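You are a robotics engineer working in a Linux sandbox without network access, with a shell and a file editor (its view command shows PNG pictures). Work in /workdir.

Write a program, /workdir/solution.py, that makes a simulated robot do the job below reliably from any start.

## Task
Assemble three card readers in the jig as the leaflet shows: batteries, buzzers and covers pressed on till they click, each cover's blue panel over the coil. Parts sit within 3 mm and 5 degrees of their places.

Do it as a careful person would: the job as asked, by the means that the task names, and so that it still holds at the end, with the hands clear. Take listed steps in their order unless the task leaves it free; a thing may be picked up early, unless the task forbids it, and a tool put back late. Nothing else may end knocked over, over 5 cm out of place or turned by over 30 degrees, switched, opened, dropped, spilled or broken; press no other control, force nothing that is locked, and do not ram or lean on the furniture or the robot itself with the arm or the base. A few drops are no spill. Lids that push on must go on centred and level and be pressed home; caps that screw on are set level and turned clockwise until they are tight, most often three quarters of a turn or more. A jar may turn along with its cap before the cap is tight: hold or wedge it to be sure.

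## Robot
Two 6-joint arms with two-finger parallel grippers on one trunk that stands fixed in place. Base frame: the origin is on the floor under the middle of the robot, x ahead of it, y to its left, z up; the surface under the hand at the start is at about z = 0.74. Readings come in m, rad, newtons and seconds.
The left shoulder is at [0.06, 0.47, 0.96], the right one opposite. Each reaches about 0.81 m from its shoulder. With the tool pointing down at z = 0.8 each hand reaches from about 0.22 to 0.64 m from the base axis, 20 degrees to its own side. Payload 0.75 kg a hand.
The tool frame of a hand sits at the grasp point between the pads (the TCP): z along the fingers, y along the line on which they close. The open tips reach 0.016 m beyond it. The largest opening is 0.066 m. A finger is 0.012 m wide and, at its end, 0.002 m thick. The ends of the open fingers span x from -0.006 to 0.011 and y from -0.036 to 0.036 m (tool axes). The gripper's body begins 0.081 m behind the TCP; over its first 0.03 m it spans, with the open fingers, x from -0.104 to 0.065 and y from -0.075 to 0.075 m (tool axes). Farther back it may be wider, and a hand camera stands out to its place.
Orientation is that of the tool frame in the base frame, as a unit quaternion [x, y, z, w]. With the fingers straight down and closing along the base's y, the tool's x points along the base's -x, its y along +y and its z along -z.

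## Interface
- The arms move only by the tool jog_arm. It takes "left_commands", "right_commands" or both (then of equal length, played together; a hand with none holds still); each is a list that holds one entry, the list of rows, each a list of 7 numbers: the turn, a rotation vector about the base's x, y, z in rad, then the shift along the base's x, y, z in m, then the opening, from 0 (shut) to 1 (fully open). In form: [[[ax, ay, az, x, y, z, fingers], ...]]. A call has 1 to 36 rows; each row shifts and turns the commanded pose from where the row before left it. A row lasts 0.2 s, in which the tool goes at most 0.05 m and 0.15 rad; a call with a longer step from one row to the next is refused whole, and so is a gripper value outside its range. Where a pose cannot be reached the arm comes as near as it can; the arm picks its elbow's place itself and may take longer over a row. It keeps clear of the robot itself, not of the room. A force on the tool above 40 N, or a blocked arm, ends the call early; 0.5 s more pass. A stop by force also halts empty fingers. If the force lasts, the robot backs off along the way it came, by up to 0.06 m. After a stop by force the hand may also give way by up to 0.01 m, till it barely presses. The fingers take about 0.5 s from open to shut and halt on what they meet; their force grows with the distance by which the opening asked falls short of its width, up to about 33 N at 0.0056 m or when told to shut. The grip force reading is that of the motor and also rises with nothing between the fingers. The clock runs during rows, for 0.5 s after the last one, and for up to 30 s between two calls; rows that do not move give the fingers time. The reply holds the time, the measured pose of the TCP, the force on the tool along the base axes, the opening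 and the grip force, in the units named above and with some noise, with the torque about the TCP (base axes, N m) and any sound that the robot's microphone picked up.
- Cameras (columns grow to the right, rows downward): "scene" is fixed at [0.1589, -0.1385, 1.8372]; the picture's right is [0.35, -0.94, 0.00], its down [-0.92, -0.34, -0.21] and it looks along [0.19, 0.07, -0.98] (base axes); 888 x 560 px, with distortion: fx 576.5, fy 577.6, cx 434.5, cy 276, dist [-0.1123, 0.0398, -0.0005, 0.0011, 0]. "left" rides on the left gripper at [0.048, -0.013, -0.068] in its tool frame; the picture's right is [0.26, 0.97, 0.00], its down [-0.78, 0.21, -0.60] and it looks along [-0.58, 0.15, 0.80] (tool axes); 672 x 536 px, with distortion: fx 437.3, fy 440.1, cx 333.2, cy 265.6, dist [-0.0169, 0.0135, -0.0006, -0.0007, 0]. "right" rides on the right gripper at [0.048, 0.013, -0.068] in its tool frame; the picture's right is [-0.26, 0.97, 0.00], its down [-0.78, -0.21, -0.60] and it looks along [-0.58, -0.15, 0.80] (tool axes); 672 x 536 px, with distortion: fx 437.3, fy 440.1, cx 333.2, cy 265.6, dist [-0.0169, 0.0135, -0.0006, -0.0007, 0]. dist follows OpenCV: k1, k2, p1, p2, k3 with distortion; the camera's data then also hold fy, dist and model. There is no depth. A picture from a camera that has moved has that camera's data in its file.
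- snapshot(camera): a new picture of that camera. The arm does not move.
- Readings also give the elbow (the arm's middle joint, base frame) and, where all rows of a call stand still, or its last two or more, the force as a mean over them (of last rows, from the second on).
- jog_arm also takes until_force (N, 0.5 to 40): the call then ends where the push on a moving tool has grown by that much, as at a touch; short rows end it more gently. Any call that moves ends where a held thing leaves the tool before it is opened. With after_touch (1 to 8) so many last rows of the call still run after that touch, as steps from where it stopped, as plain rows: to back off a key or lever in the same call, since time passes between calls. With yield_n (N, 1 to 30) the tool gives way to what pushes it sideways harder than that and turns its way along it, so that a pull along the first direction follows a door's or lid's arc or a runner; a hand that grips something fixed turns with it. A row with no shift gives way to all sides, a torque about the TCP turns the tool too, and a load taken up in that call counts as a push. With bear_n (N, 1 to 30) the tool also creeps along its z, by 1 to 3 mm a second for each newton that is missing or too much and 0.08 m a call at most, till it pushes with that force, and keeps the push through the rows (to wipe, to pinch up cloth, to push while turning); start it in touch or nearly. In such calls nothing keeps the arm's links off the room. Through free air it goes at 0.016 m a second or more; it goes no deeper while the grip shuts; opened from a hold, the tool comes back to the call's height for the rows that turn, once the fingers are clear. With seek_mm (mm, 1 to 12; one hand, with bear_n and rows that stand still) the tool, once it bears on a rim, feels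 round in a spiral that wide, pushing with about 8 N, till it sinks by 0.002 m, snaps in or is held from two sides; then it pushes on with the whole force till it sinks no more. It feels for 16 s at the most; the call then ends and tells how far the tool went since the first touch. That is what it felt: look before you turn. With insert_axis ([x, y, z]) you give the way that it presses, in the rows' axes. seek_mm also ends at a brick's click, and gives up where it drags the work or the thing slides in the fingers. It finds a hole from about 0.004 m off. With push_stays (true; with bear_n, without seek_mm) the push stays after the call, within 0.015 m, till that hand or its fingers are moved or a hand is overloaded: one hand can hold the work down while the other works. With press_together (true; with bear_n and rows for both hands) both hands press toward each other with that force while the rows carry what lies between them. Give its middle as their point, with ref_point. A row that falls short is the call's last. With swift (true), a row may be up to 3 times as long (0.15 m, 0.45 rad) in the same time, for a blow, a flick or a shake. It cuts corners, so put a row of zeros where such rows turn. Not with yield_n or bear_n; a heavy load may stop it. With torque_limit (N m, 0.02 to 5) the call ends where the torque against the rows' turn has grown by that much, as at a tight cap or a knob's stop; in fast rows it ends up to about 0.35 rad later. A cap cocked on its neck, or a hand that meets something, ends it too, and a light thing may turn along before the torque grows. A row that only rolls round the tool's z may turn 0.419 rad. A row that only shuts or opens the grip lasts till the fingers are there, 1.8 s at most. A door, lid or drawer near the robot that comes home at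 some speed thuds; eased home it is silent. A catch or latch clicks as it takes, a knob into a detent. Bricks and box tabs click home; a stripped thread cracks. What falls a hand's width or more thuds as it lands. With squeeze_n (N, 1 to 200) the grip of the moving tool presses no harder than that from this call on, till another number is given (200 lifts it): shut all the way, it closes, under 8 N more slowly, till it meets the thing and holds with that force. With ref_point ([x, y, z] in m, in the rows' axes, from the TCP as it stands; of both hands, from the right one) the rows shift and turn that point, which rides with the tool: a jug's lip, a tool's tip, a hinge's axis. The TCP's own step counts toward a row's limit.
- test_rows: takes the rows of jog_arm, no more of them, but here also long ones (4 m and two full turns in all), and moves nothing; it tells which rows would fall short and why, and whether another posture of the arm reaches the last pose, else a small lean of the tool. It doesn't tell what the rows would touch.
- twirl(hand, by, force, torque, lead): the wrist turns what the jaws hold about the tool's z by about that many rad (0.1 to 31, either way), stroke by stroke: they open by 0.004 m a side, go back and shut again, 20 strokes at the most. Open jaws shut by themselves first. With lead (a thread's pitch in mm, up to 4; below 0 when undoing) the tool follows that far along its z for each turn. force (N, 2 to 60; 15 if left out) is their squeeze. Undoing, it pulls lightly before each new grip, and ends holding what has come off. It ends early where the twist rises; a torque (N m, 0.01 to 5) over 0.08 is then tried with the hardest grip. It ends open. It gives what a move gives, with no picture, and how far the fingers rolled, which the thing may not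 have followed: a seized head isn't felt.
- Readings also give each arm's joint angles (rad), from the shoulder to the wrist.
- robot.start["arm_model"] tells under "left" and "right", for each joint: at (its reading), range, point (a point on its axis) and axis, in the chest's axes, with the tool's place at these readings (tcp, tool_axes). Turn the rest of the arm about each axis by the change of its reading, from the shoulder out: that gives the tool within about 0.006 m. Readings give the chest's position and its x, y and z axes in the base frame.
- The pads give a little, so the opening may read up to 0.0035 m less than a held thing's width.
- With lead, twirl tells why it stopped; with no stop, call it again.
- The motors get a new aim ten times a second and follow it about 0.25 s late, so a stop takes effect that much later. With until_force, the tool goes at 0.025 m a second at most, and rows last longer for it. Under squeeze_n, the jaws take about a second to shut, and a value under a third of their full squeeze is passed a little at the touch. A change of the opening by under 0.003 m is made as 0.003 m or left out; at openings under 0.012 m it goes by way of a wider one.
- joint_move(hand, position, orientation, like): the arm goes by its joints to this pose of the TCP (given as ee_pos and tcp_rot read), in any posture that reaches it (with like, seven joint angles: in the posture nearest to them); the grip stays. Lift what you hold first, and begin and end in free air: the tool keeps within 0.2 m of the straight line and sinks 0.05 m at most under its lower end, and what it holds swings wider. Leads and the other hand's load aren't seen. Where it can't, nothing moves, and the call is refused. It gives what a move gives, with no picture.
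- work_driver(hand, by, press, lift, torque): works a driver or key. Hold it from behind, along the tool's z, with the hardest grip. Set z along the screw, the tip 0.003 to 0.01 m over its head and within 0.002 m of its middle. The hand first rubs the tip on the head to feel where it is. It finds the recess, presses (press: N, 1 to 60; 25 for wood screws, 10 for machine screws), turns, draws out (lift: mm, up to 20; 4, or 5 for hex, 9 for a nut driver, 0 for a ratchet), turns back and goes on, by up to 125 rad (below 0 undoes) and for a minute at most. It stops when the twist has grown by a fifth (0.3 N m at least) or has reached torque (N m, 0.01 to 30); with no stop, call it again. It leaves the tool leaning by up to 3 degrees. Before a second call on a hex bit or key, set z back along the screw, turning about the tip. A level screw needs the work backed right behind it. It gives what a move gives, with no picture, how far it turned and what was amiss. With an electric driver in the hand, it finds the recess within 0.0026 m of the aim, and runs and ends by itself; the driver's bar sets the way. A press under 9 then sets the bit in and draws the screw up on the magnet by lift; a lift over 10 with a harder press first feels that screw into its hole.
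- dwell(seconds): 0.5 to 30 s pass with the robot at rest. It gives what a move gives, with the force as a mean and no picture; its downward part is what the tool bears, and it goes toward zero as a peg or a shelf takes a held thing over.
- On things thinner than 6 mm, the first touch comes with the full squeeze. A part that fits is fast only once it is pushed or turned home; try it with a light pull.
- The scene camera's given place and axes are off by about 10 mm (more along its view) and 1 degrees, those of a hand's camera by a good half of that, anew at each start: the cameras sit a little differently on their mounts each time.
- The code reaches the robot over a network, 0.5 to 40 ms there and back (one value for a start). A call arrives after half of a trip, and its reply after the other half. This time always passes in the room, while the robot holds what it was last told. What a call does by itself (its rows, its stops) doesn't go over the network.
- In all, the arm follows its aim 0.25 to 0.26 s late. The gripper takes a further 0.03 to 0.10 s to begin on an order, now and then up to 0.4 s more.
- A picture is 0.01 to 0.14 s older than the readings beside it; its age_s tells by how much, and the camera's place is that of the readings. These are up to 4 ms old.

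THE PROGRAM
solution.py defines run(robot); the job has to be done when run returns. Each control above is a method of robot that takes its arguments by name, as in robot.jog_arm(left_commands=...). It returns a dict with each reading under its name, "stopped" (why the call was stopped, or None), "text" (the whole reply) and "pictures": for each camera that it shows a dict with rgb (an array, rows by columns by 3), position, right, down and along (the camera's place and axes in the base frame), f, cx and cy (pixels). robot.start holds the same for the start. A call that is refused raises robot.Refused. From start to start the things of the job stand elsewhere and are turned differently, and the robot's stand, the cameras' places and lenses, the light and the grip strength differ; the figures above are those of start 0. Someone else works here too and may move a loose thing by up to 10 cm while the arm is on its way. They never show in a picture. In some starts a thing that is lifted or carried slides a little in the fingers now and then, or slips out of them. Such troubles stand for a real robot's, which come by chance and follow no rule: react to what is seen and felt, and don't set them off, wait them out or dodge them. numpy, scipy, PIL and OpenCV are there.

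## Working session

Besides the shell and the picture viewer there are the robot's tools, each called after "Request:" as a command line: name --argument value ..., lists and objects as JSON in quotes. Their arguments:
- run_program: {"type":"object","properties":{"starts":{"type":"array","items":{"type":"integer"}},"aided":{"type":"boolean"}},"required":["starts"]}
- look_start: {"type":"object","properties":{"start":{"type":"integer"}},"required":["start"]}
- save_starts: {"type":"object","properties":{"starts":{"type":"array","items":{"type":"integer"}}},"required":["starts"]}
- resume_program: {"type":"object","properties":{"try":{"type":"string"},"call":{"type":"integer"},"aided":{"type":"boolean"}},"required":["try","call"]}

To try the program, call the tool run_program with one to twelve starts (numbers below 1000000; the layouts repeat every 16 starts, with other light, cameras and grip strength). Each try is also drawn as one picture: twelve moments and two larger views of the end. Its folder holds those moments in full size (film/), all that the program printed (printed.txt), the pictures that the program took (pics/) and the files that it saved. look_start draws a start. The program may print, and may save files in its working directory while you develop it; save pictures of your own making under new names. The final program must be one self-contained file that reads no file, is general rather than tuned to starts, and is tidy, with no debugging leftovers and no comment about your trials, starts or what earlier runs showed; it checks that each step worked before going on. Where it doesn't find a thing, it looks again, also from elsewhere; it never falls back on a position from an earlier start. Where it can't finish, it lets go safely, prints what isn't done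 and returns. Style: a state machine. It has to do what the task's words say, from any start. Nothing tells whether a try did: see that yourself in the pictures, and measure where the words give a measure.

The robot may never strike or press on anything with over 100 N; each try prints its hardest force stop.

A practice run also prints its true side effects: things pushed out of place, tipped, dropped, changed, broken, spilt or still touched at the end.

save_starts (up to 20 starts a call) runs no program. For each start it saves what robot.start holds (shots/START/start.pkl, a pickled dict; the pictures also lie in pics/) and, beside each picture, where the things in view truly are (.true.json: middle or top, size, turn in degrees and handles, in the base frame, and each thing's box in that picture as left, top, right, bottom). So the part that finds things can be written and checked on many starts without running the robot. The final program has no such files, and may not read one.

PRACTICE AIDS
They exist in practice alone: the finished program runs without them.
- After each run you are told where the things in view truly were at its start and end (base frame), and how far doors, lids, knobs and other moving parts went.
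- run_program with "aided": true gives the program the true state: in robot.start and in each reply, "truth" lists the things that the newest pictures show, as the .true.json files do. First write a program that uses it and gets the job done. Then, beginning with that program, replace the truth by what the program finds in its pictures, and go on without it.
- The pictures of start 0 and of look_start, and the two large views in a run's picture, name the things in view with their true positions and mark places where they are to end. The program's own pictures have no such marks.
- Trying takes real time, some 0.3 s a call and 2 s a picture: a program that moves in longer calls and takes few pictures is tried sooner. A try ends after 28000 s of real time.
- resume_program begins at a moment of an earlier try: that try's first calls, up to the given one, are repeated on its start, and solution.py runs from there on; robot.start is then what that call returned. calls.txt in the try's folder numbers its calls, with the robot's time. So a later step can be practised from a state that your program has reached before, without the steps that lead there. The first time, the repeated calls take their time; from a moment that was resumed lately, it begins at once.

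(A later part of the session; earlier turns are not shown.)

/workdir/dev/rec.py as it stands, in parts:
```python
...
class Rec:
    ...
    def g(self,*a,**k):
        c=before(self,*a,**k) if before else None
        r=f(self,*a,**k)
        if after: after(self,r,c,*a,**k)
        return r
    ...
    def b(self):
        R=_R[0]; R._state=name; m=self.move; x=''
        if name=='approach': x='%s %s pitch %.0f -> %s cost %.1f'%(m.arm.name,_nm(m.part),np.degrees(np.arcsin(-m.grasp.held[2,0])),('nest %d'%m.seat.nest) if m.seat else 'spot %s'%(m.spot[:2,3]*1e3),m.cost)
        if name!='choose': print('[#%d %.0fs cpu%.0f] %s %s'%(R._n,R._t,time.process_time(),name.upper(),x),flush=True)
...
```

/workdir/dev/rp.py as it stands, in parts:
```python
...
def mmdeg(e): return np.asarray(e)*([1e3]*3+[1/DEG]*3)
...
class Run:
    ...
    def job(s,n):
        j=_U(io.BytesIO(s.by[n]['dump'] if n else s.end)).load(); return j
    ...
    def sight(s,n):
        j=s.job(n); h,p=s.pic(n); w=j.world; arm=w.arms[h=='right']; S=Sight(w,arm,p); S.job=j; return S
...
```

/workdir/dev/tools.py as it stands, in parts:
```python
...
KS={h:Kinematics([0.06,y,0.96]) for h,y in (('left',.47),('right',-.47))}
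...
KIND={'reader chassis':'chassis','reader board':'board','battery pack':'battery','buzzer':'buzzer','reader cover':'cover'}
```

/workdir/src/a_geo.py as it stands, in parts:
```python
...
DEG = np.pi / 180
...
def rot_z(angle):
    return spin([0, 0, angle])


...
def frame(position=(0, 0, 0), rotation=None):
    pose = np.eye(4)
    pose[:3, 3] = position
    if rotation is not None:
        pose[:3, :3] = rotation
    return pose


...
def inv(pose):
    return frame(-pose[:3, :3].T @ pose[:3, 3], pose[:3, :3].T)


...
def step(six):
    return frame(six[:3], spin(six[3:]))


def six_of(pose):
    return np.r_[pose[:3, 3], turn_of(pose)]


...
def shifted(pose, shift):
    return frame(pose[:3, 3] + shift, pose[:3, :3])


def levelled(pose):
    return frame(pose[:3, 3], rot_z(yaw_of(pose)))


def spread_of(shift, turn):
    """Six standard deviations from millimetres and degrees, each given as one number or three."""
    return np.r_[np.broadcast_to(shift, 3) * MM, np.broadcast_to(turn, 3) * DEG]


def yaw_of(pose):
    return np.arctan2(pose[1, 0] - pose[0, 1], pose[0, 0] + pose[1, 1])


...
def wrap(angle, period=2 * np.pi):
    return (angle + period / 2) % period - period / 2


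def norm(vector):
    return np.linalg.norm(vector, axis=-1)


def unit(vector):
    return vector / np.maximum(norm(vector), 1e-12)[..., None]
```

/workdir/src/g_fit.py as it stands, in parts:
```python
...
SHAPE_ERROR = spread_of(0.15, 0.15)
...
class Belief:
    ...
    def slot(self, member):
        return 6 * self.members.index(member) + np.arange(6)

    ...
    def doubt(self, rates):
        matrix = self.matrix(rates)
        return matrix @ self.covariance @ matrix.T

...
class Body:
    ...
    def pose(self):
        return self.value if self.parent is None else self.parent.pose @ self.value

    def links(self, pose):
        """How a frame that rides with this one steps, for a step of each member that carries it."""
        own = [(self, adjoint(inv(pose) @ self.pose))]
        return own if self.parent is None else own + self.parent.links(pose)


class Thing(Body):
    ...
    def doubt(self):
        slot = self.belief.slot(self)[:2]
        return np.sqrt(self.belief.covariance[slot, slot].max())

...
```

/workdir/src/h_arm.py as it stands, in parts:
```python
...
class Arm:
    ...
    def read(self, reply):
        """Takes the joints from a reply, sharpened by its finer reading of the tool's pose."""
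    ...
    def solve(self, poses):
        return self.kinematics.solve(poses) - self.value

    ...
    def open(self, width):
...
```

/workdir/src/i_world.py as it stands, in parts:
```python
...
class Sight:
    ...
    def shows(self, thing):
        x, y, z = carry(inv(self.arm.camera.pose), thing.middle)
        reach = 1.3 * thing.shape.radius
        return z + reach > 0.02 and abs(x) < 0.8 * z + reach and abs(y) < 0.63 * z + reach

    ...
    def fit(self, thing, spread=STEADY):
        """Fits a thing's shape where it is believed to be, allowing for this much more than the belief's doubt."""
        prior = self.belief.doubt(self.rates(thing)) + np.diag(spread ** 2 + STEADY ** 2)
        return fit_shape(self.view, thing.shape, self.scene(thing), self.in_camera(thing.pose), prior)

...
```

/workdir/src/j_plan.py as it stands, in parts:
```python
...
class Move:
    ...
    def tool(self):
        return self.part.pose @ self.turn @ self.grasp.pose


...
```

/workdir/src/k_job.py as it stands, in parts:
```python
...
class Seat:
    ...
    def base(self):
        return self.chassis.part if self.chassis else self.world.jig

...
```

View /workdir/v/a.png

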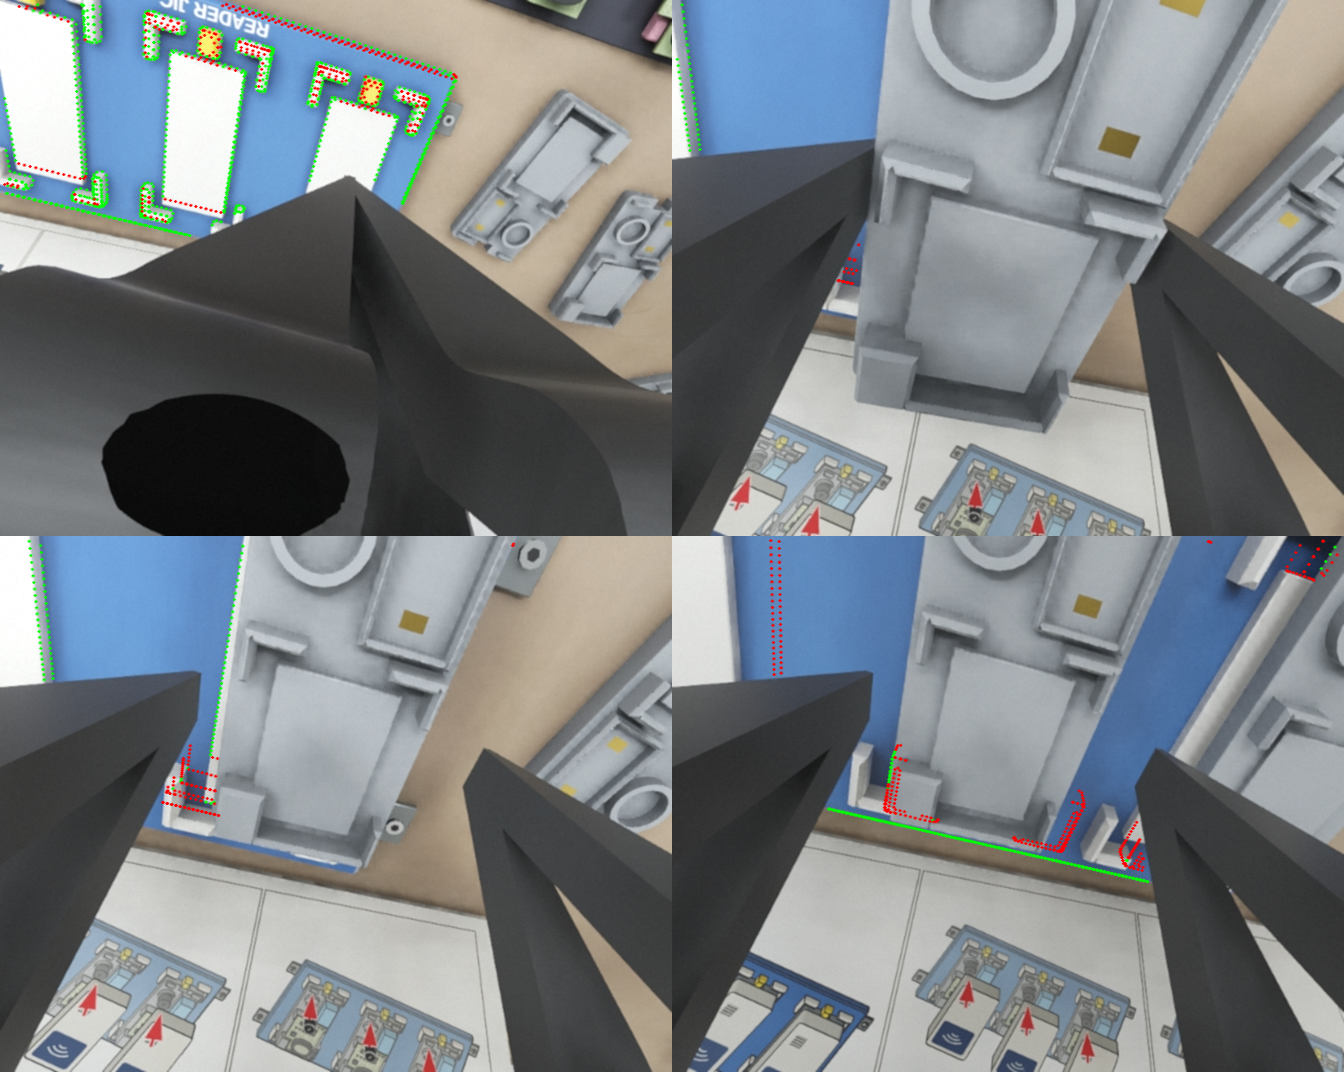

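```bash
cd /workdir; cat >> dev/rp.py <<'E'
def truth_at(R,n):
    for k in range(n,0,-1):
        t=R.by[k]['reply'].get('truth')
        if t: return t
    return R.start.get('truth',[])
def errs(j,T):
    out=[]
    for th in j.world.things:
        tt=[t for t in T if KIND.get(t['name'])==th.kind]
        if not tt or isinstance(th.parent,Arm): continue
        d=[norm(np.array(t['centre'][:2])-th.pose[:2,3]) for t in tt]; t=tt[np.argmin(d)]
        if min(d)>0.03: continue
        sd=np.sqrt(np.diag(th.belief.doubt(th.links(frame(th.pose[:3,3])))))
        out.append('%s %+.0f,%+.0f,%+.1f (%.1f,%.1f)'%(th.kind[:4],*(th.pose[:2,3]-t['centre'][:2])*1e3,(th.pose[2,3]-t['foot_top_z'][0])*1e3,sd[0]*1e3,sd[1]*1e3))
    return out
E
cat > /tmp/a.py <<'E'
exec(open('/workdir/dev/rp.py').read())
np.set_printoptions(precision=1,floatmode='fixed')
for nm,ns in (('007_start8',(5,9,15,18,22,26,30,44,93,134)),('007_start1',None)):
  R=Run(nm); print(nm)
  for n in ns or R.snaps[:12:2]+R.snaps[20::25]:
    j=R.job(n); b=j.world.belief
    print(n,'jig',j.world.jig.pose[:3,3]*1e3,' '.join('%s %s sd%s'%(a.name[0],a.value*1e3,np.sqrt(np.diag(b.covariance))[b.slot(a)]*1e3) for a in j.world.arms))
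    print('     ',' | '.join(errs(j,truth_at(R,n))[:5]))
E
python3 /tmp/a.py
```

```text
007_start8
5 jig [447.8  66.8 740.5] l [  8.9  -2.0  -2.5 -36.5  -7.6  -0.8] sd[22.3  7.5  8.5  6.5 10.6 24.2] r [-11.6  -2.2   0.6  61.3  25.9   2.1] sd[15.7  5.6  9.9  5.4  6.6 22.4]
      chas +1,-4,+0.0 (4.6,9.9) | chas +3,-6,+0.0 (6.8,13.6) | chas -0,-3,-0.0 (5.9,8.6) | cove -4,+5,-0.0 (6.4,4.7) | cove -3,+8,+0.0 (7.0,8.6)
9 jig [443.2  69.1 740.7] l [  8.9  -2.0  -2.5 -36.5  -7.6  -0.8] sd[22.3  7.5  8.5  6.5 10.6 24.2] r [-4.4 -1.4 -2.2 67.4 30.4 14.2] sd[5.6 2.9 3.7 2.9 3.9 4.9]
      chas +1,-4,+0.0 (4.6,9.9) | chas +3,-6,+0.0 (6.8,13.6) | chas -0,-3,-0.0 (5.9,8.6) | cove -10,+6,-0.1 (1.7,1.5) | cove -9,+10,-0.0 (2.0,2.9)
15 jig [443.3  68.9 740.8] l [  8.9  -2.0  -2.5 -36.5  -7.6  -0.8] sd[22.3  7.5  8.5  6.5 10.6 24.2] r [-4.5 -1.3 -2.4 66.3 32.0 14.4] sd[5.3 2.7 3.5 2.3 3.1 4.5]
      chas +1,-4,+0.0 (4.6,9.9) | chas +3,-6,+0.0 (6.8,13.6) | chas -0,-3,-0.0 (5.9,8.6) | cove -10,+6,-0.1 (1.5,1.4) | cove -9,+10,+0.0 (1.5,2.6)
18 jig [445.9  66.6 741.2] l [  8.9  -2.0  -2.5 -36.5  -7.6  -0.8] sd[22.3  7.5  8.5  6.5 10.7 24.3] r [-8.7 -0.1 -2.4 64.6 31.5 15.2] sd[4.1 2.5 3.5 1.9 2.9 4.5]
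      chas +1,-4,+0.0 (4.6,9.9) | chas +3,-6,+0.0 (6.8,13.6) | chas -0,-3,-0.0 (5.9,8.6) | cove -9,+5,-0.1 (1.2,1.1) | cove -8,+7,+0.1 (1.2,2.0)
22 jig [445.9  66.6 741.2] l [  8.5  -2.4   0.8 -42.2  -9.0 -11.1] sd[19.1  5.7  7.6  4.4  6.3  6.5] r [-8.7 -0.1 -2.4 64.6 31.5 15.2] sd[4.1 2.5 3.5 1.9 2.9 4.5]
      chas -0,-5,-0.0 (2.0,8.1) | chas -0,-6,-0.0 (2.5,10.6) | chas -1,-4,-0.1 (4.0,7.0) | cove -9,+5,-0.1 (1.2,1.1) | cove -8,+7,+0.1 (1.2,2.0)
26 jig [445.9  66.6 741.2] l [ -6.0  -0.4   0.7 -40.3  -9.6 -12.1] sd[15.4  5.2  7.2  3.6  5.5  5.6] r [-8.7 -0.1 -2.4 64.6 31.5 15.2] sd[4.1 2.5 3.5 1.9 2.9 4.5]
      chas +0,-11,-0.0 (1.9,6.4) | chas +1,-13,-0.0 (1.9,8.3) | chas -2,-9,-0.1 (3.7,5.5) | cove -9,+5,-0.1 (1.2,1.1) | cove -8,+7,+0.1 (1.2,2.0)
30 jig [445.9  66.6 741.2] l [  0.3  -1.1  -0.1 -37.1 -11.8 -13.3] sd[11.0  3.9  5.5  2.7  4.4  5.1] r [-8.7 -0.1 -2.4 64.6 31.5 15.2] sd[4.1 2.5 3.5 1.9 2.9 4.5]
      chas +2,-6,+0.0 (1.5,4.5) | chas +3,-8,+0.0 (1.5,6.1) | chas +1,-6,-0.1 (2.3,4.1) | cove -9,+5,-0.1 (1.2,1.1) | cove -8,+7,+0.1 (1.2,2.0)
44 jig [445.9  66.6 741.2] l [ -0.5  -1.1  -0.1 -36.2 -11.3 -14.2] sd[10.9  2.1  3.5  2.6  2.9  4.9] r [-8.7 -0.1 -2.4 64.6 31.5 15.2] sd[4.1 2.5 3.5 1.9 2.9 4.5]
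      chas +3,-7,+0.0 (1.3,6.0) | chas +0,-5,-0.1 (2.3,4.1) | cove -9,+5,-0.1 (1.2,1.1) | cove -8,+7,+0.1 (1.2,2.0) | batt -9,+6,+0.0 (1.4,1.4)
93 jig [447.0  66.0 741.9] l [  0.5  -0.3  -0.2 -35.4 -11.6 -14.4] sd[1.8 1.8 3.2 2.3 2.4 4.7] r [-10.7  -1.7  -1.0  64.5  30.3  15.1] sd[1.5 2.4 3.4 1.9 2.9 4.5]
      chas -1,-5,-0.8 (0.7,0.7) | chas -4,-2,-6.4 (0.8,0.8) | chas +1,-5,-0.2 (0.7,0.7) | cove -8,+4,+0.0 (0.6,0.5) | cove -7,+6,+0.1 (0.8,0.7)
134 jig [447.5  65.6 742.2] l [  1.4  -0.9   2.2 -35.6 -10.2 -14.7] sd[1.4 1.7 3.2 1.8 2.2 4.4] r [-11.7  -2.7  -0.3  64.5  29.7  14.8] sd[1.5 2.4 3.4 1.9 2.9 4.5]
      chas -1,-5,-0.8 (0.6,0.5) | chas -2,-5,-1.0 (0.7,0.6) | chas -3,-3,-2.0 (0.7,0.6) | cove -8,+4,+0.1 (0.6,0.5) | cove -7,+6,+0.1 (0.8,0.7)
007_start1
5 jig [508.4  63.2 741.2] l [-5.3  2.1  4.8 33.0 10.1 -2.9] sd[ 7.7  6.6  8.6  5.1  6.8 17.4] r [-12.5   0.1  -1.9  43.4  -2.8  12.9] sd[ 6.6  5.6  9.3  5.0  6.9 16.5]
      chas -1,+3,-0.0 (3.5,2.6) | chas -1,+2,-0.0 (4.5,2.4) | boar -1,+1,+4.3 (4.6,2.6) | boar -1,+1,+4.5 (3.8,2.4) | boar -1,+2,+5.0 (3.2,2.3)
9 jig [507.4  62.5 741.1] l [-7.6  2.3  4.4 32.4 10.5 -5.0] sd[5.6 6.4 8.4 4.9 6.6 9.7] r [-12.7   1.2  -5.4  44.2   3.0  12.6] sd[4.2 3.1 4.4 3.3 4.2 5.3]
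      chas -2,+2,-0.0 (2.9,2.0) | chas -2,+1,-0.0 (3.3,1.8) | boar -2,+0,+4.2 (3.4,2.0) | boar -2,+1,+4.5 (3.1,1.6) | boar -2,+2,+5.0 (2.7,1.6)
13 jig [507.3  62.0 741.1] l [-8.0  2.7  4.1 32.5 10.1 -4.4] sd[5.6 6.3 8.4 4.9 6.6 9.5] r [-11.6   0.2  -4.5  42.6   2.6  15.0] sd[4.1 2.9 4.0 3.0 3.6 4.8]
      chas -2,+1,-0.0 (2.8,1.9) | chas -2,+1,-0.0 (3.3,1.7) | boar -2,-0,+4.2 (3.3,2.0) | boar -2,+0,+4.4 (3.1,1.6) | boar -2,+1,+4.9 (2.7,1.6)
18 jig [507.7  62.2 741.1] l [-7.3  3.1  3.4 32.3 10.3 -4.5] sd[5.1 6.3 8.3 4.9 6.6 9.2] r [-12.3   1.6  -4.6  43.1   1.9  14.6] sd[3.9 2.3 3.5 2.3 3.1 4.6]
      chas -1,+2,-0.0 (2.7,1.8) | chas -2,+1,-0.0 (3.1,1.6) | boar -2,-0,+4.2 (3.2,1.9) | boar -2,+0,+4.4 (2.9,1.5) | boar -2,+1,+5.0 (2.5,1.5)
22 jig [505.2  64.2 741.1] l [-5.9 -1.2  5.8 27.5 16.1 -6.8] sd[3.4 4.4 5.6 3.9 5.4 6.1] r [-8.0  1.5 -4.6 43.0  1.8 14.5] sd[2.6 2.3 3.5 2.3 3.1 4.6]
      chas -5,+4,-0.0 (1.5,1.2) | chas -6,+3,-0.0 (1.7,1.1) | boar -5,+2,+3.9 (1.8,1.1) | boar -5,+2,+5.1 (1.7,0.9) | boar -4,+4,+3.0 (1.5,0.9)
26 jig [505.5  64.1 741.5] l [-4.3 -0.7  3.3 26.8 19.9 -4.5] sd[2.4 3.6 4.8 3.1 4.2 5.0] r [-8.4  0.9 -4.2 42.9  1.4 14.6] sd[1.8 2.3 3.5 2.3 3.1 4.6]
      chas -4,+4,-0.0 (1.0,0.8) | chas -5,+3,-0.3 (1.0,0.7) | boar -6,+4,+4.2 (1.0,0.8) | boar -5,+2,+5.2 (0.9,0.8) | boar -4,+4,+3.8 (0.8,0.6)
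75 jig [505.6  64.2 742.0] l [-1.4  1.3 -0.4 26.4 23.2 -1.0] sd[1.3 1.8 3.3 2.0 2.8 4.4] r [-8.5 -0.4 -3.3 42.9  0.5 14.4] sd[1.5 2.2 3.4 2.3 3.1 4.6]
      chas -2,+4,+0.4 (0.5,0.5) | chas -4,+4,-0.2 (0.6,0.5) | boar -4,+3,+3.3 (0.5,0.4) | boar -4,+2,+5.0 (0.7,0.7) | boar -3,+4,+4.3 (0.6,0.5)
216 jig [505.9  63.9 742.4] l [-3.0  3.9 -1.7 27.5 24.4 -3.7] sd[1.1 1.0 1.4 1.3 1.3 4.0] r [-8.7 -1.0 -2.8 42.6  0.2 14.7] sd[1.4 2.2 3.4 2.3 3.1 4.6]
      chas -3,+4,+0.4 (0.4,0.5) | chas -2,+4,+0.3 (0.5,0.5) | boar -2,+4,+2.9 (0.5,0.5) | boar -2,+4,+0.0 (3.0,3.0) | boar -3,+5,+2.9 (0.4,0.5)
368 jig [506.1  63.5 741.2] l [-3.2  5.7 -3.8 27.5 21.0 -0.8] sd[0.9 1.1 1.7 1.7 1.6 4.1] r [-11.5  -1.0  -1.7  48.5   1.0  13.6] sd[0.8 1.4 2.4 1.6 1.5 4.3]
      chas -1,+2,-0.6 (0.3,0.3) | chas -2,+3,-0.6 (0.3,0.3) | boar -1,+4,+1.6 (0.3,0.3) | boar -1,+4,+1.9 (0.3,0.3) | boar -1,+2,+1.5 (0.3,0.3)
521 jig [506.2  63.2 741.3] l [-4.7  7.0 -6.1 31.5 21.9 -0.9] sd[0.8 1.0 1.6 1.5 1.7 4.1] r [-12.5  -1.3  -1.2  49.1   0.8   9.5] sd[0.7 1.2 2.1 1.5 1.7 4.3]
      chas -1,+2,-0.6 (0.2,0.2) | chas -1,+3,-0.6 (0.2,0.2) | boar -1,+3,+1.6 (0.2,0.2) | boar -0,+4,+1.8 (0.2,0.2) | boar -1,+3,+1.4 (0.2,0.2)
```

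```bash
cd /workdir; cat > dev/m3.py <<'E'
# collect fits with truth for batch calibration
exec(open('/workdir/dev/rp.py').read())
nm=sys.argv[1]; R=Run(nm); M=[]
for n in R.snaps:
    S=R.sight(n); T=R.by[n]['reply'].get('truth') or truth_at(R,n); arm=S.arm
    prev=[R.by[k]['reply'] for k in range(max(1,n-12),n) if R.by[k]['kind']!='snapshot']
    for th in S.world.things:
        if isinstance(th.parent,Arm) or th.kind=='leaflet' or not S.shows(th): continue
        f=S.fit(th,spread_of(4,2))
        if f is None or f.quality<0.62 or f.count<60: continue
        W=arm.camera.pose@f.pose; key=('jig',)
        if th.kind!='jig':
            tt=[t for t in T if KIND.get(t['name'])==th.kind and norm(np.array(t['centre'][:2])-W[:2,3])<0.025]
            if not tt: continue
            t=tt[0]; key=(th.kind,*t['centre'],t['yaw'],t['foot_top_z'][0],t['tilt'])
        M.append(dict(n=n,arm=arm.name,joints=arm.joints.copy(),aim=arm.aim.copy(),key=key,pose=f.pose,info=f.information,q=f.quality,W=W,held=arm.held is not None,width=arm.width))
j=R.job(R.snaps[2]); 
mounts={a.name:a.camera.value for a in j.world.arms}
pickle.dump((M,mounts),open(f'/workdir/dev/meas_{nm}.pkl','wb')); print(len(M))
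E
python3 dev/m3.py 007_start1 & python3 dev/m3.py 007_start8; wait
cat > dev/m4.py <<'E'
exec(open('/workdir/dev/rp.py').read())
from scipy.optimize import least_squares
from scipy.linalg import sqrtm
np.set_printoptions(precision=1,floatmode='fixed')
def grav(q):
    """rough gravity torques on the joints"""
    K=KS['left']; tool,pts,ax=K.links(q); t=np.zeros(6)
    for m,p,upto in ((0.8,(pts[1]+pts[2])/2,2),(0.7,(pts[2]+pts[3])/2,3),(0.9,pts[3]+0.09*tool[:3,2]-0.01*tool[:3,0],6)):
        for i in range(upto): t[i]+=np.cross(p-pts[i],[0,0,-9.81*m])@ax[i]
    return t
def fitrun(nm,extras,kinds=('jig','cover','chassis','battery','buzzer'),verbose=False):
    M,mounts=pickle.load(open(f'/workdir/dev/meas_{nm}.pkl','rb')); M=[m for m in M if m['key'][0] in kinds]
    keys=sorted({m['key'] for m in M},key=str); base={}; sd={}
    for k in keys:
        W=[m['W'] for m in M if m['key']==k][-1]
        if k[0]=='jig': base[k]=levelled(W); sd[k]=spread_of((30,30,2),(.05,.05,3))
        else:
            yaw=k[4]*DEG if k[0]!='buzzer' else yaw_of(W)
            if k[0]=='battery': yaw=yaw_of(W)+wrap(yaw-yaw_of(W),np.pi)
            base[k]=frame([k[1],k[2],k[5]],rot_z(yaw)); sd[k]=spread_of((.35,.35,.15 if k[5]==.74 else 1),(.05,.05,.3) if k[5]==.74 else (.5,.5,.4))
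    for m in M:
        I=m['info']; fl=SHAPE_ERROR; I=np.linalg.solve(np.eye(6)+I*fl**2,I); w,V=np.linalg.eigh((I+I.T)/2); m['S']=(V*np.sqrt(np.maximum(w,0))).T; m['g']=grav(m['joints'])
    names={'off':np.array([25,10,12,60,25,25])*1e-3,'mount':spread_of(.3,.3)}
    E={'grav':np.array([0,5,8,40,40,40])*1e-3,'base':spread_of(4,.5),'gear':np.full(6,.01),'lash':np.full(6,0.004),'link':np.full(6,.003),'mountfree':spread_of(3,.5)}
    for e in extras: names[e]=E[e]
    idx={}; n=0
    for h in ('left','right'):
        for e in names: idx[h,e]=slice(n,n+6); n+=6
    for k in keys: idx[k]=slice(n,n+6); n+=6
    def cam(x,m):
        h=m['arm']; P=lambda e: x[idx[h,e]]*names[e] if e in names else np.zeros(6)
        q=m['joints']+P('off')+P('grav')*m['g']+P('gear')*(m['joints']-[0,.6,1,0,1.4,0])+P('lash')*np.clip((m['aim']-m['joints']+np.array([0,19,4,0,2,0])*1e-3)/np.array([2.5,14,7,3,3,3])/1e-3,-1,1)
        T,pts,ax=KS[h].links(q); L=P('link'); T=shifted(T,L[0]*unit(pts[2]-pts[1])+L[1]*unit(pts[3]-pts[2])+T[:3,:3]@L[3:]+L[2]*ax[1])
        B=frame(KS[h].shoulder); T=B@step(P('base'))@inv(B)@T
        return T@mounts[h]@step(P('mount')+P('mountfree'))
    def one(x,m): return six_of(inv(m['pose'])@inv(cam(x,m))@base[m['key']]@step(x[idx[m['key']]]*sd[m['key']]))
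    x=np.zeros(n)
    for it in range(4):
        H=np.eye(n); g=x.copy(); chi=[]
        for m in M:
            ix=np.r_[np.concatenate([np.arange(n)[idx[m['arm'],e]] for e in names]),np.arange(n)[idx[m['key']]]]
            r=m['S']@one(x,m)
            if it<2 or 'J' not in m:
                J=[]
                for i in ix: y=x.copy(); y[i]+=1e-3; J.append((m['S']@one(y,m)-r)/1e-3)
                m['J']=np.array(J).T
            w=1/(1+r@r/20) if it else 1; H[np.ix_(ix,ix)]+=w*m['J'].T@m['J']; g[ix]+=w*m['J'].T@r; chi.append(r@r)
        x-=np.linalg.solve(H,g)
    chi=np.array(chi); print(nm,extras,'n',len(M),'chi median %.1f mean %.1f robust %.0f prior %.0f'%(np.median(chi),chi.mean(),(20*np.log(1+chi/20)).sum(),x@x),'jig',(base[('jig',)]@step(x[idx[('jig',)]]*sd[('jig',)]))[:3,3]*1e3)
    for h in ('left','right'): print('    ',h[0],' '.join('%s %s'%(e,x[idx[h,e]]*names[e]*1e3) for e in names))
    if verbose:
        for m,c in zip(M,chi):
            if c>verbose: print(m['n'],m['arm'][0],m['key'][:3],'%.0f'%c,mmdeg(one(x,m)),'d%.0f'%(norm(m['pose'][:3,3])*1e3),m['joints'])
if __name__=='__main__':
    for ex in ([],['grav'],['base'],['gear'],['lash'],['link'],['mountfree']): fitrun(sys.argv[1],ex)
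E
python3 dev/m4.py 007_start1 > /tmp/o1 & python3 dev/m4.py 007_start8 > /tmp/o2; wait; cat /tmp/o1 /tmp/o2
```

```text
183
221
007_start1 [] n 173 chi median 11.9 mean 28.5 robust 2258 prior 346 jig [507.7  60.8 741.6]
     l off [ -4.4   8.8 -12.2  27.5  21.6   0.3] mount [ 0.2 -0.4  0.6 -1.0 -1.5 -3.8]
     r off [-14.1  -4.5   2.3  45.3   2.6  12.4] mount [ 0.1 -0.6  0.2 -5.1  0.5 -0.1]
007_start1 ['grav'] n 173 chi median 11.0 mean 27.4 robust 2193 prior 333 jig [507.8  60.7 741.7]
     l off [ -4.6  14.9 -11.9  27.9  23.3   0.2] mount [ 0.2 -0.0  0.0 -0.6 -1.5 -4.0] grav [ 0.0 -0.4 -1.1 -6.9  1.4 66.9]
     r off [-14.3  -7.6   4.5  45.8   1.3  13.4] mount [ 0.1 -0.5  0.1 -5.0  0.4 -1.1] grav [  0.0   0.3  -0.1  -5.9  -3.5 -26.2]
007_start1 ['base'] n 173 chi median 5.3 mean 18.4 robust 1589 prior 90 jig [508.0  60.1 741.9]
     l off [-7.9  8.6 -5.4 27.5 22.7 -0.9] mount [ 0.2 -0.0  0.2 -1.0 -1.7 -4.4] base [ 3.0 -1.1  0.3  2.2 -5.5 -1.0]
     r off [-13.3  -3.2  -2.7  44.0   2.8  12.9] mount [ 0.1 -0.6  0.2 -3.6 -0.1  0.4] base [-0.4 -1.7  0.4  2.4  5.2 -1.6]
007_start1 ['gear'] n 173 chi median 8.6 mean 22.6 robust 1911 prior 228 jig [508.0  60.3 741.7]
     l off [ -9.9  14.0 -21.5  29.4  26.6   0.5] mount [ 0.3  0.2 -0.1 -0.7 -1.3 -5.2] gear [-6.2  3.1  5.6 -1.2  0.2  0.5]
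     r off [-16.8  -6.8   7.8  45.6  -1.6  11.7] mount [ 0.1 -0.6  0.2 -5.5 -0.3 -0.1] gear [ 2.3 -1.6 -2.7  5.3  0.6 -0.0]
007_start1 ['lash'] n 173 chi median 10.8 mean 27.5 robust 2225 prior 347 jig [507.8  60.7 741.6]
     l off [ -4.4   8.5 -12.1  27.3  21.6   0.2] mount [ 0.1 -0.5  0.7 -0.8 -1.6 -3.5] lash [ 0.2 -0.1  0.1  0.6 -0.2  0.6]
     r off [-14.0  -5.1   2.9  45.0   2.2  12.4] mount [ 0.1 -0.6  0.3 -5.3  0.5 -0.1] lash [ 0.1  0.0  0.1  0.7 -0.3  0.3]
007_start1 ['link'] n 173 chi median 9.7 mean 25.2 robust 2055 prior 285 jig [507.9  60.3 741.8]
     l off [-2.2  6.5 -8.0 28.3 23.6 -0.2] mount [ 0.0 -0.0  0.0 -1.9 -3.7 -2.8] link [ 1.3  1.0 -1.7  0.0  0.4  0.9]
     r off [-13.0  -3.8   0.1  46.5   0.9  12.2] mount [ 0.0 -0.0  0.0 -5.2 -0.9 -0.0] link [-0.8 -0.7 -1.4  0.4  0.3  0.9]
007_start1 ['mountfree'] n 173 chi median 11.7 mean 28.5 robust 2258 prior 330 jig [507.8  60.8 741.6]
     l off [ -4.4   8.2 -11.8  27.5  21.4  -1.5] mount [ 0.0 -0.0  0.0 -0.3 -0.7 -0.7] mountfree [ 0.2 -0.6  0.8 -0.9 -2.0 -1.8]
     r off [-14.0  -5.2   2.8  45.3   2.5  10.4] mount [ 0.0 -0.0  0.0 -1.5 -0.2  0.4] mountfree [ 0.2 -0.7  0.4 -4.0 -0.5  1.1]
007_start8 [] n 153 chi median 4.8 mean 12.1 robust 1105 prior 342 jig [458.8  59.3 740.6]
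     l off [  9.1  -0.6   2.8 -33.7 -11.2 -12.3] mount [ 0.3 -0.1 -0.4 -3.8 -1.6 -6.4]
     r off [-29.6   7.1 -10.9  67.4  37.8  12.1] mount [ 0.0  0.8  1.0 -8.6  3.8  2.0]
007_start8 ['grav'] n 153 chi median 4.3 mean 11.3 robust 1054 prior 253 jig [458.6  59.5 740.5]
     l off [  9.0 -11.3   6.4 -33.2 -15.0 -13.8] mount [ 0.2 -0.3 -0.0 -2.3 -1.5 -4.9] grav [  0.0   0.9   0.7  -4.7  -3.0 -50.9]
     r off [-31.2   9.6 -28.9  69.7  34.3   5.6] mount [-0.2  0.5  0.4 -9.9  0.3  3.3] grav [  0.0  -0.3   5.5   3.4 -26.4   2.5]
007_start8 ['base'] n 153 chi median 2.9 mean 9.2 robust 842 prior 123 jig [457.6  60.0 741.6]
     l off [  9.5  -0.0  -2.8 -33.4 -10.1 -13.9] mount [ 0.1  0.1 -0.2 -2.6 -1.3 -3.7] base [-3.2  1.6 -1.1 -1.5 -0.2  1.2]
     r off [-19.5   2.6  -5.3  67.2  34.4  12.6] mount [-0.0 -0.1  0.1 -2.3  1.1  1.8] base [ 4.8 -2.7 -1.6  3.8 -2.8 -2.4]
007_start8 ['gear'] n 153 chi median 3.9 mean 10.1 robust 937 prior 157 jig [458.0  59.9 740.7]
     l off [ 12.3  -6.7  10.8 -33.0 -13.7 -13.0] mount [ 0.2 -0.4  0.3 -2.6 -1.2 -5.6] gear [ 5.0  2.3 -2.2  1.8 -1.0  0.6]
     r off [-38.9   6.6  -9.8  73.9  35.5  -4.5] mount [ -0.2   0.4   0.2 -12.5   0.0   3.3] gear [ 7.2 -6.5  0.0 -9.0 17.3  7.5]
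007_start8 ['lash'] n 153 chi median 4.4 mean 11.9 robust 1070 prior 309 jig [458.6  59.4 740.6]
     l off [  9.2  -1.0   3.8 -33.8 -11.5 -12.2] mount [ 0.3 -0.1 -0.4 -3.6 -1.7 -6.5] lash [-0.2 -0.3  0.2  0.7  0.0  0.3]
     r off [-29.7   6.8 -10.6  67.6  37.8  12.9] mount [ 0.1  0.8  1.0 -9.1  4.3  1.1] lash [-0.2  0.1 -0.1  0.2  0.2 -0.5]
007_start8 ['link'] n 153 chi median 3.8 mean 10.7 robust 970 prior 214 jig [458.3  59.8 740.8]
     l off [  8.0  -1.5   0.6 -33.3 -13.0 -16.8] mount [ 0.0 -0.0  0.0 -2.8 -2.4 -2.8] link [-1.1 -1.5  0.6  0.4  0.2  0.5]
     r off [-24.2   1.6  -8.3  72.4  40.7  12.6] mount [  0.0   0.0   0.0 -10.1   2.9   2.7] link [-0.8  0.7 -3.0 -2.3 -0.1  0.8]
007_start8 ['mountfree'] n 153 chi median 4.4 mean 12.0 robust 1088 prior 308 jig [458.8  59.3 740.6]
     l off [  9.2  -0.9   3.0 -33.7 -11.2 -14.0] mount [ 0.0 -0.0 -0.0 -1.0 -0.7 -1.4] mountfree [ 0.4 -0.2 -0.3 -2.8 -2.0 -3.8]
     r off [-26.7   6.3 -11.9  66.4  40.4  10.8] mount [-0.0  0.0  0.0 -1.8  0.9  1.4] mountfree [-0.5  2.1  2.2 -4.9  2.6  3.8]
```

```bash
cd /workdir; cat > /tmp/a.py <<'E'
exec(open('/workdir/dev/m4.py').read().split("if __name__")[0])
for ex in (['base','grav'],['base','gear'],['base','link'],['base','lash']): fitrun(sys.argv[1],ex)
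fitrun(sys.argv[1],['base'],verbose=45)
E
python3 /tmp/a.py 007_start1 > /tmp/o1 & python3 /tmp/a.py 007_start8 > /tmp/o2; wait; cat /tmp/o1 /tmp/o2 | cut -c1-190
```

```text
007_start1 ['base', 'grav'] n 173 chi median 5.4 mean 18.0 robust 1565 prior 88 jig [508.0  60.1 742.0]
     l off [-7.8  9.5 -3.4 27.6 24.0 -0.8] mount [ 0.2 -0.0  0.3 -0.9 -1.5 -4.0] base [ 2.9 -1.1  0.4  1.9 -5.9 -1.0] grav [ 0.0  0.0 -1.0  4.6  1.0 39.1]
     r off [-13.5  -2.7  -5.5  43.9   1.0  11.7] mount [-0.0 -0.5 -0.0 -4.0 -0.3  1.3] base [-0.5 -1.7  0.1  3.0  5.1 -1.6] grav [ 0.0 -0.1  1.3 -4.9 -1.8 -8.5]
007_start1 ['base', 'gear'] n 173 chi median 4.9 mean 17.9 robust 1559 prior 89 jig [508.0  60.0 741.9]
     l off [ -8.9  11.9 -10.7  28.0  23.6  -0.6] mount [ 0.2 -0.1  0.3 -0.9 -1.5 -4.5] base [ 2.4 -0.7  1.3  2.7 -4.5 -1.1] gear [-1.7 -0.3  1.7 -1.4  0.0  0.5]
     r off [-12.0  -8.7   1.1  43.7   1.0  12.3] mount [ 0.0 -0.4 -0.0 -3.6 -0.2  0.9] base [-0.2 -1.6 -0.3  0.5  7.9 -1.5] gear [-1.6 -1.0 -1.5  3.0  0.4 -0.1]
007_start1 ['base', 'link'] n 173 chi median 5.2 mean 18.2 robust 1574 prior 81 jig [508.0  60.0 741.9]
     l off [-7.9  8.8 -5.5 27.7 22.7 -3.2] mount [ 0.0 -0.0  0.0 -0.7 -3.0 -2.5] base [ 3.0 -1.1  0.9  2.4 -5.3 -1.0] link [-0.3  0.3 -0.0 -0.1  0.3  0.3]
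     r off [-14.1  -8.2  -1.6  43.6   2.3  11.7] mount [-0.0 -0.0  0.0 -4.1  0.0  0.7] base [ 0.6 -1.3 -0.2  0.5  8.1 -1.7] link [-0.2 -1.0  0.9  0.3  0.0  0.8]
007_start1 ['base', 'lash'] n 173 chi median 5.3 mean 18.1 robust 1573 prior 89 jig [508.1  60.1 741.9]
     l off [-7.7  8.1 -5.2 27.5 22.9 -0.9] mount [ 0.2  0.0  0.2 -0.8 -1.6 -4.2] base [ 3.0 -1.2  0.1  2.2 -5.3 -0.9] lash [ 0.0 -0.1  0.2  0.1  0.1  0.2]
     r off [-13.1  -4.3  -1.8  43.6   2.2  13.1] mount [ 0.1 -0.6  0.2 -3.7 -0.0  0.3] base [-0.3 -1.7  0.5  2.0  6.0 -1.6] lash [-0.2 -0.0 -0.1  0.3 -0.3 -0.1]
007_start1 ['base'] n 173 chi median 5.3 mean 18.4 robust 1589 prior 90 jig [508.0  60.1 741.9]
     l off [-7.9  8.6 -5.4 27.5 22.7 -0.9] mount [ 0.2 -0.0  0.2 -1.0 -1.7 -4.4] base [ 3.0 -1.1  0.3  2.2 -5.5 -1.0]
     r off [-13.3  -3.2  -2.7  44.0   2.8  12.9] mount [ 0.1 -0.6  0.2 -3.6 -0.1  0.4] base [-0.4 -1.7  0.4  2.4  5.2 -1.6]
75 l ('battery', 0.375, 0.12) 62 [-1.8  1.7 -1.3 -0.3  4.5  0.3] d207 [-0.8  1.0  0.8  0.1  1.2  2.3]
181 l ('jig',) 358 [ 0.2  0.6 -2.6  2.9  0.1  0.1] d112 [-0.9  0.9  1.3  0.8  0.7  1.6]
254 l ('jig',) 93 [-3.1  3.3 -7.0 -2.3  1.7  1.5] d189 [-0.8  0.6  1.6 -0.0  0.9 -1.5]
259 l ('jig',) 170 [-3.3  3.0 -7.1 -3.2  1.2  1.4] d176 [-0.8  0.7  1.6 -0.0  0.9 -1.5]
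267 l ('jig',) 88 [-3.6  3.6 -7.6 -2.2  1.7  1.5] d186 [-0.8  0.6  1.6 -0.0  0.9 -1.5]
277 l ('jig',) 97 [-0.1 -0.1 -1.6 -2.3 -0.8  0.4] d127 [-0.6  0.8  1.3 -0.0  1.1 -2.2]
290 l ('jig',) 69 [-0.2  0.2 -3.1 -0.4  1.4  0.1] d148 [-0.6  0.7  1.3 -0.0  1.2 -2.2]
315 l ('jig',) 121 [ 0.4 -0.7 -1.9 -1.8 -0.1  0.0] d112 [-0.8  1.0  0.9 -0.0  1.3 -2.3]
329 l ('jig',) 48 [ 0.5  0.2  0.3 -1.1 -0.9  0.3] d138 [-0.7  1.0  0.8 -0.0  1.4 -2.3]
336 r ('battery', 0.585, -0.266) 187 [-0.4  2.5 -4.1  6.0 -2.3 -1.1] d119 [0.3 1.0 1.0 0.2 1.2 1.5]
347 r ('jig',) 53 [-0.2 -0.3 -1.5 -1.9 -0.0  0.1] d173 [0.7 1.1 0.5 0.3 1.4 2.3]
350 r ('jig',) 62 [-0.1 -0.5 -1.9 -1.6 -0.4  0.2] d144 [0.7 1.2 0.5 0.3 1.4 2.3]
350 r ('chassis', 0.508, -0.03) 58 [ 0.2 -0.8  0.5  0.4  0.2 -0.8] d120 [0.7 1.2 0.5 0.3 1.4 2.3]
368 l ('jig',) 57 [ 0.3 -1.1 -4.1 -4.0 -0.0 -0.2] d255 [-1.0  0.7  1.4 -0.0  1.0 -0.9]
375 l ('jig',) 114 [ 0.1 -1.0 -5.4 -4.7  0.1  0.0] d243 [-1.0  0.7  1.4 -0.0  1.0 -0.9]
392 l ('jig',) 51 [-0.3  0.1 -2.4 -0.0  1.1  0.1] d140 [-0.7  0.8  1.2 -0.0  1.1 -0.9]
462 r ('battery', 0.478, 0.072) 62 [ 1.4 -0.0 -0.9 -0.1 -5.3  0.2] d147 [ 1.0  1.0  0.8 -0.2  1.0 -2.7]
470 r ('battery', 0.478, 0.072) 75 [ 0.9 -0.3 -0.3 -0.8 -4.7 -0.1] d127 [ 1.0  1.1  0.8 -0.3  0.9 -2.6]
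007_start8 ['base', 'grav'] n 153 chi median 2.9 mean 9.0 robust 832 prior 123 jig [457.6  60.0 741.6]
     l off [  9.2  -6.4  -0.6 -33.2 -10.6 -14.6] mount [ 0.1  0.1 -0.2 -2.5 -1.6 -3.7] base [-2.8  1.5 -1.6 -0.8  1.3  1.1] grav [ 0.0  0.3  0.1 -2.8  0.4  5.5]
     r off [-19.5   2.9  -6.7  67.3  33.7  12.5] mount [-0.0 -0.1 -0.0 -4.1  1.3  2.1] base [ 4.6 -2.7 -1.2  4.1 -1.2 -2.4] grav [ 0.0  0.0  0.5 -2.9 -3.8 -5.7]
007_start8 ['base', 'gear'] n 153 chi median 2.9 mean 9.0 robust 820 prior 115 jig [457.6  60.1 741.7]
     l off [  9.1  -4.8  -0.0 -33.1 -10.2 -14.9] mount [ 0.1  0.1 -0.1 -2.3 -1.4 -3.1] base [-2.9  1.5 -1.9 -1.0  1.4  1.1] gear [-0.4  0.6 -1.1 -0.1 -1.8 -0.2]
     r off [-28.7  -5.1   7.1  70.9  28.2   4.4] mount [-0.0 -0.1 -0.0 -5.8  0.4  0.9] base [ 5.5 -0.8 -0.7  1.9 -1.1 -3.5] gear [ 8.9 -0.5 -0.9 -0.8  3.8  5.7]
007_start8 ['base', 'link'] n 153 chi median 2.8 mean 8.9 robust 813 prior 125 jig [457.6  60.1 741.6]
     l off [ 10.6  -3.2  -1.3 -32.6 -11.0 -14.7] mount [ 0.0  0.0 -0.0 -2.8 -2.5 -2.7] base [-2.6  1.6 -1.3 -0.6  2.1  1.3] link [ 0.0 -0.4 -1.2  0.1  0.2 -0.2]
     r off [-18.8  -1.4  -1.7  72.8  35.7  12.2] mount [-0.0 -0.0  0.0 -3.0  1.5  1.8] base [ 6.1 -1.9  0.5  0.9 -6.4 -2.3] link [-1.3  1.7 -3.1  2.4  0.5  1.9]
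007_start8 ['base', 'lash'] n 153 chi median 3.1 mean 9.1 robust 831 prior 121 jig [457.6  60.0 741.6]
     l off [  9.5  -0.2  -2.5 -33.4 -10.2 -13.6] mount [ 0.1  0.1 -0.1 -2.6 -1.2 -3.9] base [-3.1  1.5 -1.0 -1.5 -0.1  1.2] lash [ 0.0 -0.1  0.1  0.0  0.0  0.3]
     r off [-20.0   2.6  -5.4  67.4  34.8  12.5] mount [-0.0 -0.1  0.1 -2.7  1.0  1.8] base [ 4.6 -2.4 -1.8  4.1 -3.1 -2.4] lash [-0.2  0.1 -0.0  0.2  0.1 -0.6]
007_start8 ['base'] n 153 chi median 2.9 mean 9.2 robust 842 prior 123 jig [457.6  60.0 741.6]
     l off [  9.5  -0.0  -2.8 -33.4 -10.1 -13.9] mount [ 0.1  0.1 -0.2 -2.6 -1.3 -3.7] base [-3.2  1.6 -1.1 -1.5 -0.2  1.2]
     r off [-19.5   2.6  -5.3  67.2  34.4  12.6] mount [-0.0 -0.1  0.1 -2.3  1.1  1.8] base [ 4.8 -2.7 -1.6  3.8 -2.8 -2.4]
44 l ('jig',) 66 [ 1.6  2.0 -5.2  1.6  2.2  1.1] d160 [-0.7  0.7  1.4  0.0  1.1 -0.7]
63 l ('jig',) 58 [-0.1 -1.4 -0.0  1.5  0.3  0.5] d171 [-0.7  0.7  1.4  0.0  1.1 -0.7]
93 l ('jig',) 106 [-0.7 -0.3 -0.7  1.4 -0.7 -0.6] d147 [-0.8  0.9  0.9  0.0  1.3 -0.8]
117 l ('jig',) 204 [ 2.9  9.6 -3.3  0.1  1.0 -0.9] d154 [-1.0  1.0  0.8  0.4  1.1 -1.2]
236 l ('chassis', 0.447, 0.16) 60 [-0.1 -0.6  1.7 -0.6 -3.8 -2.0] d298 [-0.4  0.2  1.7  0.0  1.3 -0.4]
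296 l ('jig',) 126 [ 1.8  4.8 -8.8  2.0  3.1  2.1] d363 [-0.4  0.1  1.8  0.0  1.3 -0.4]
```

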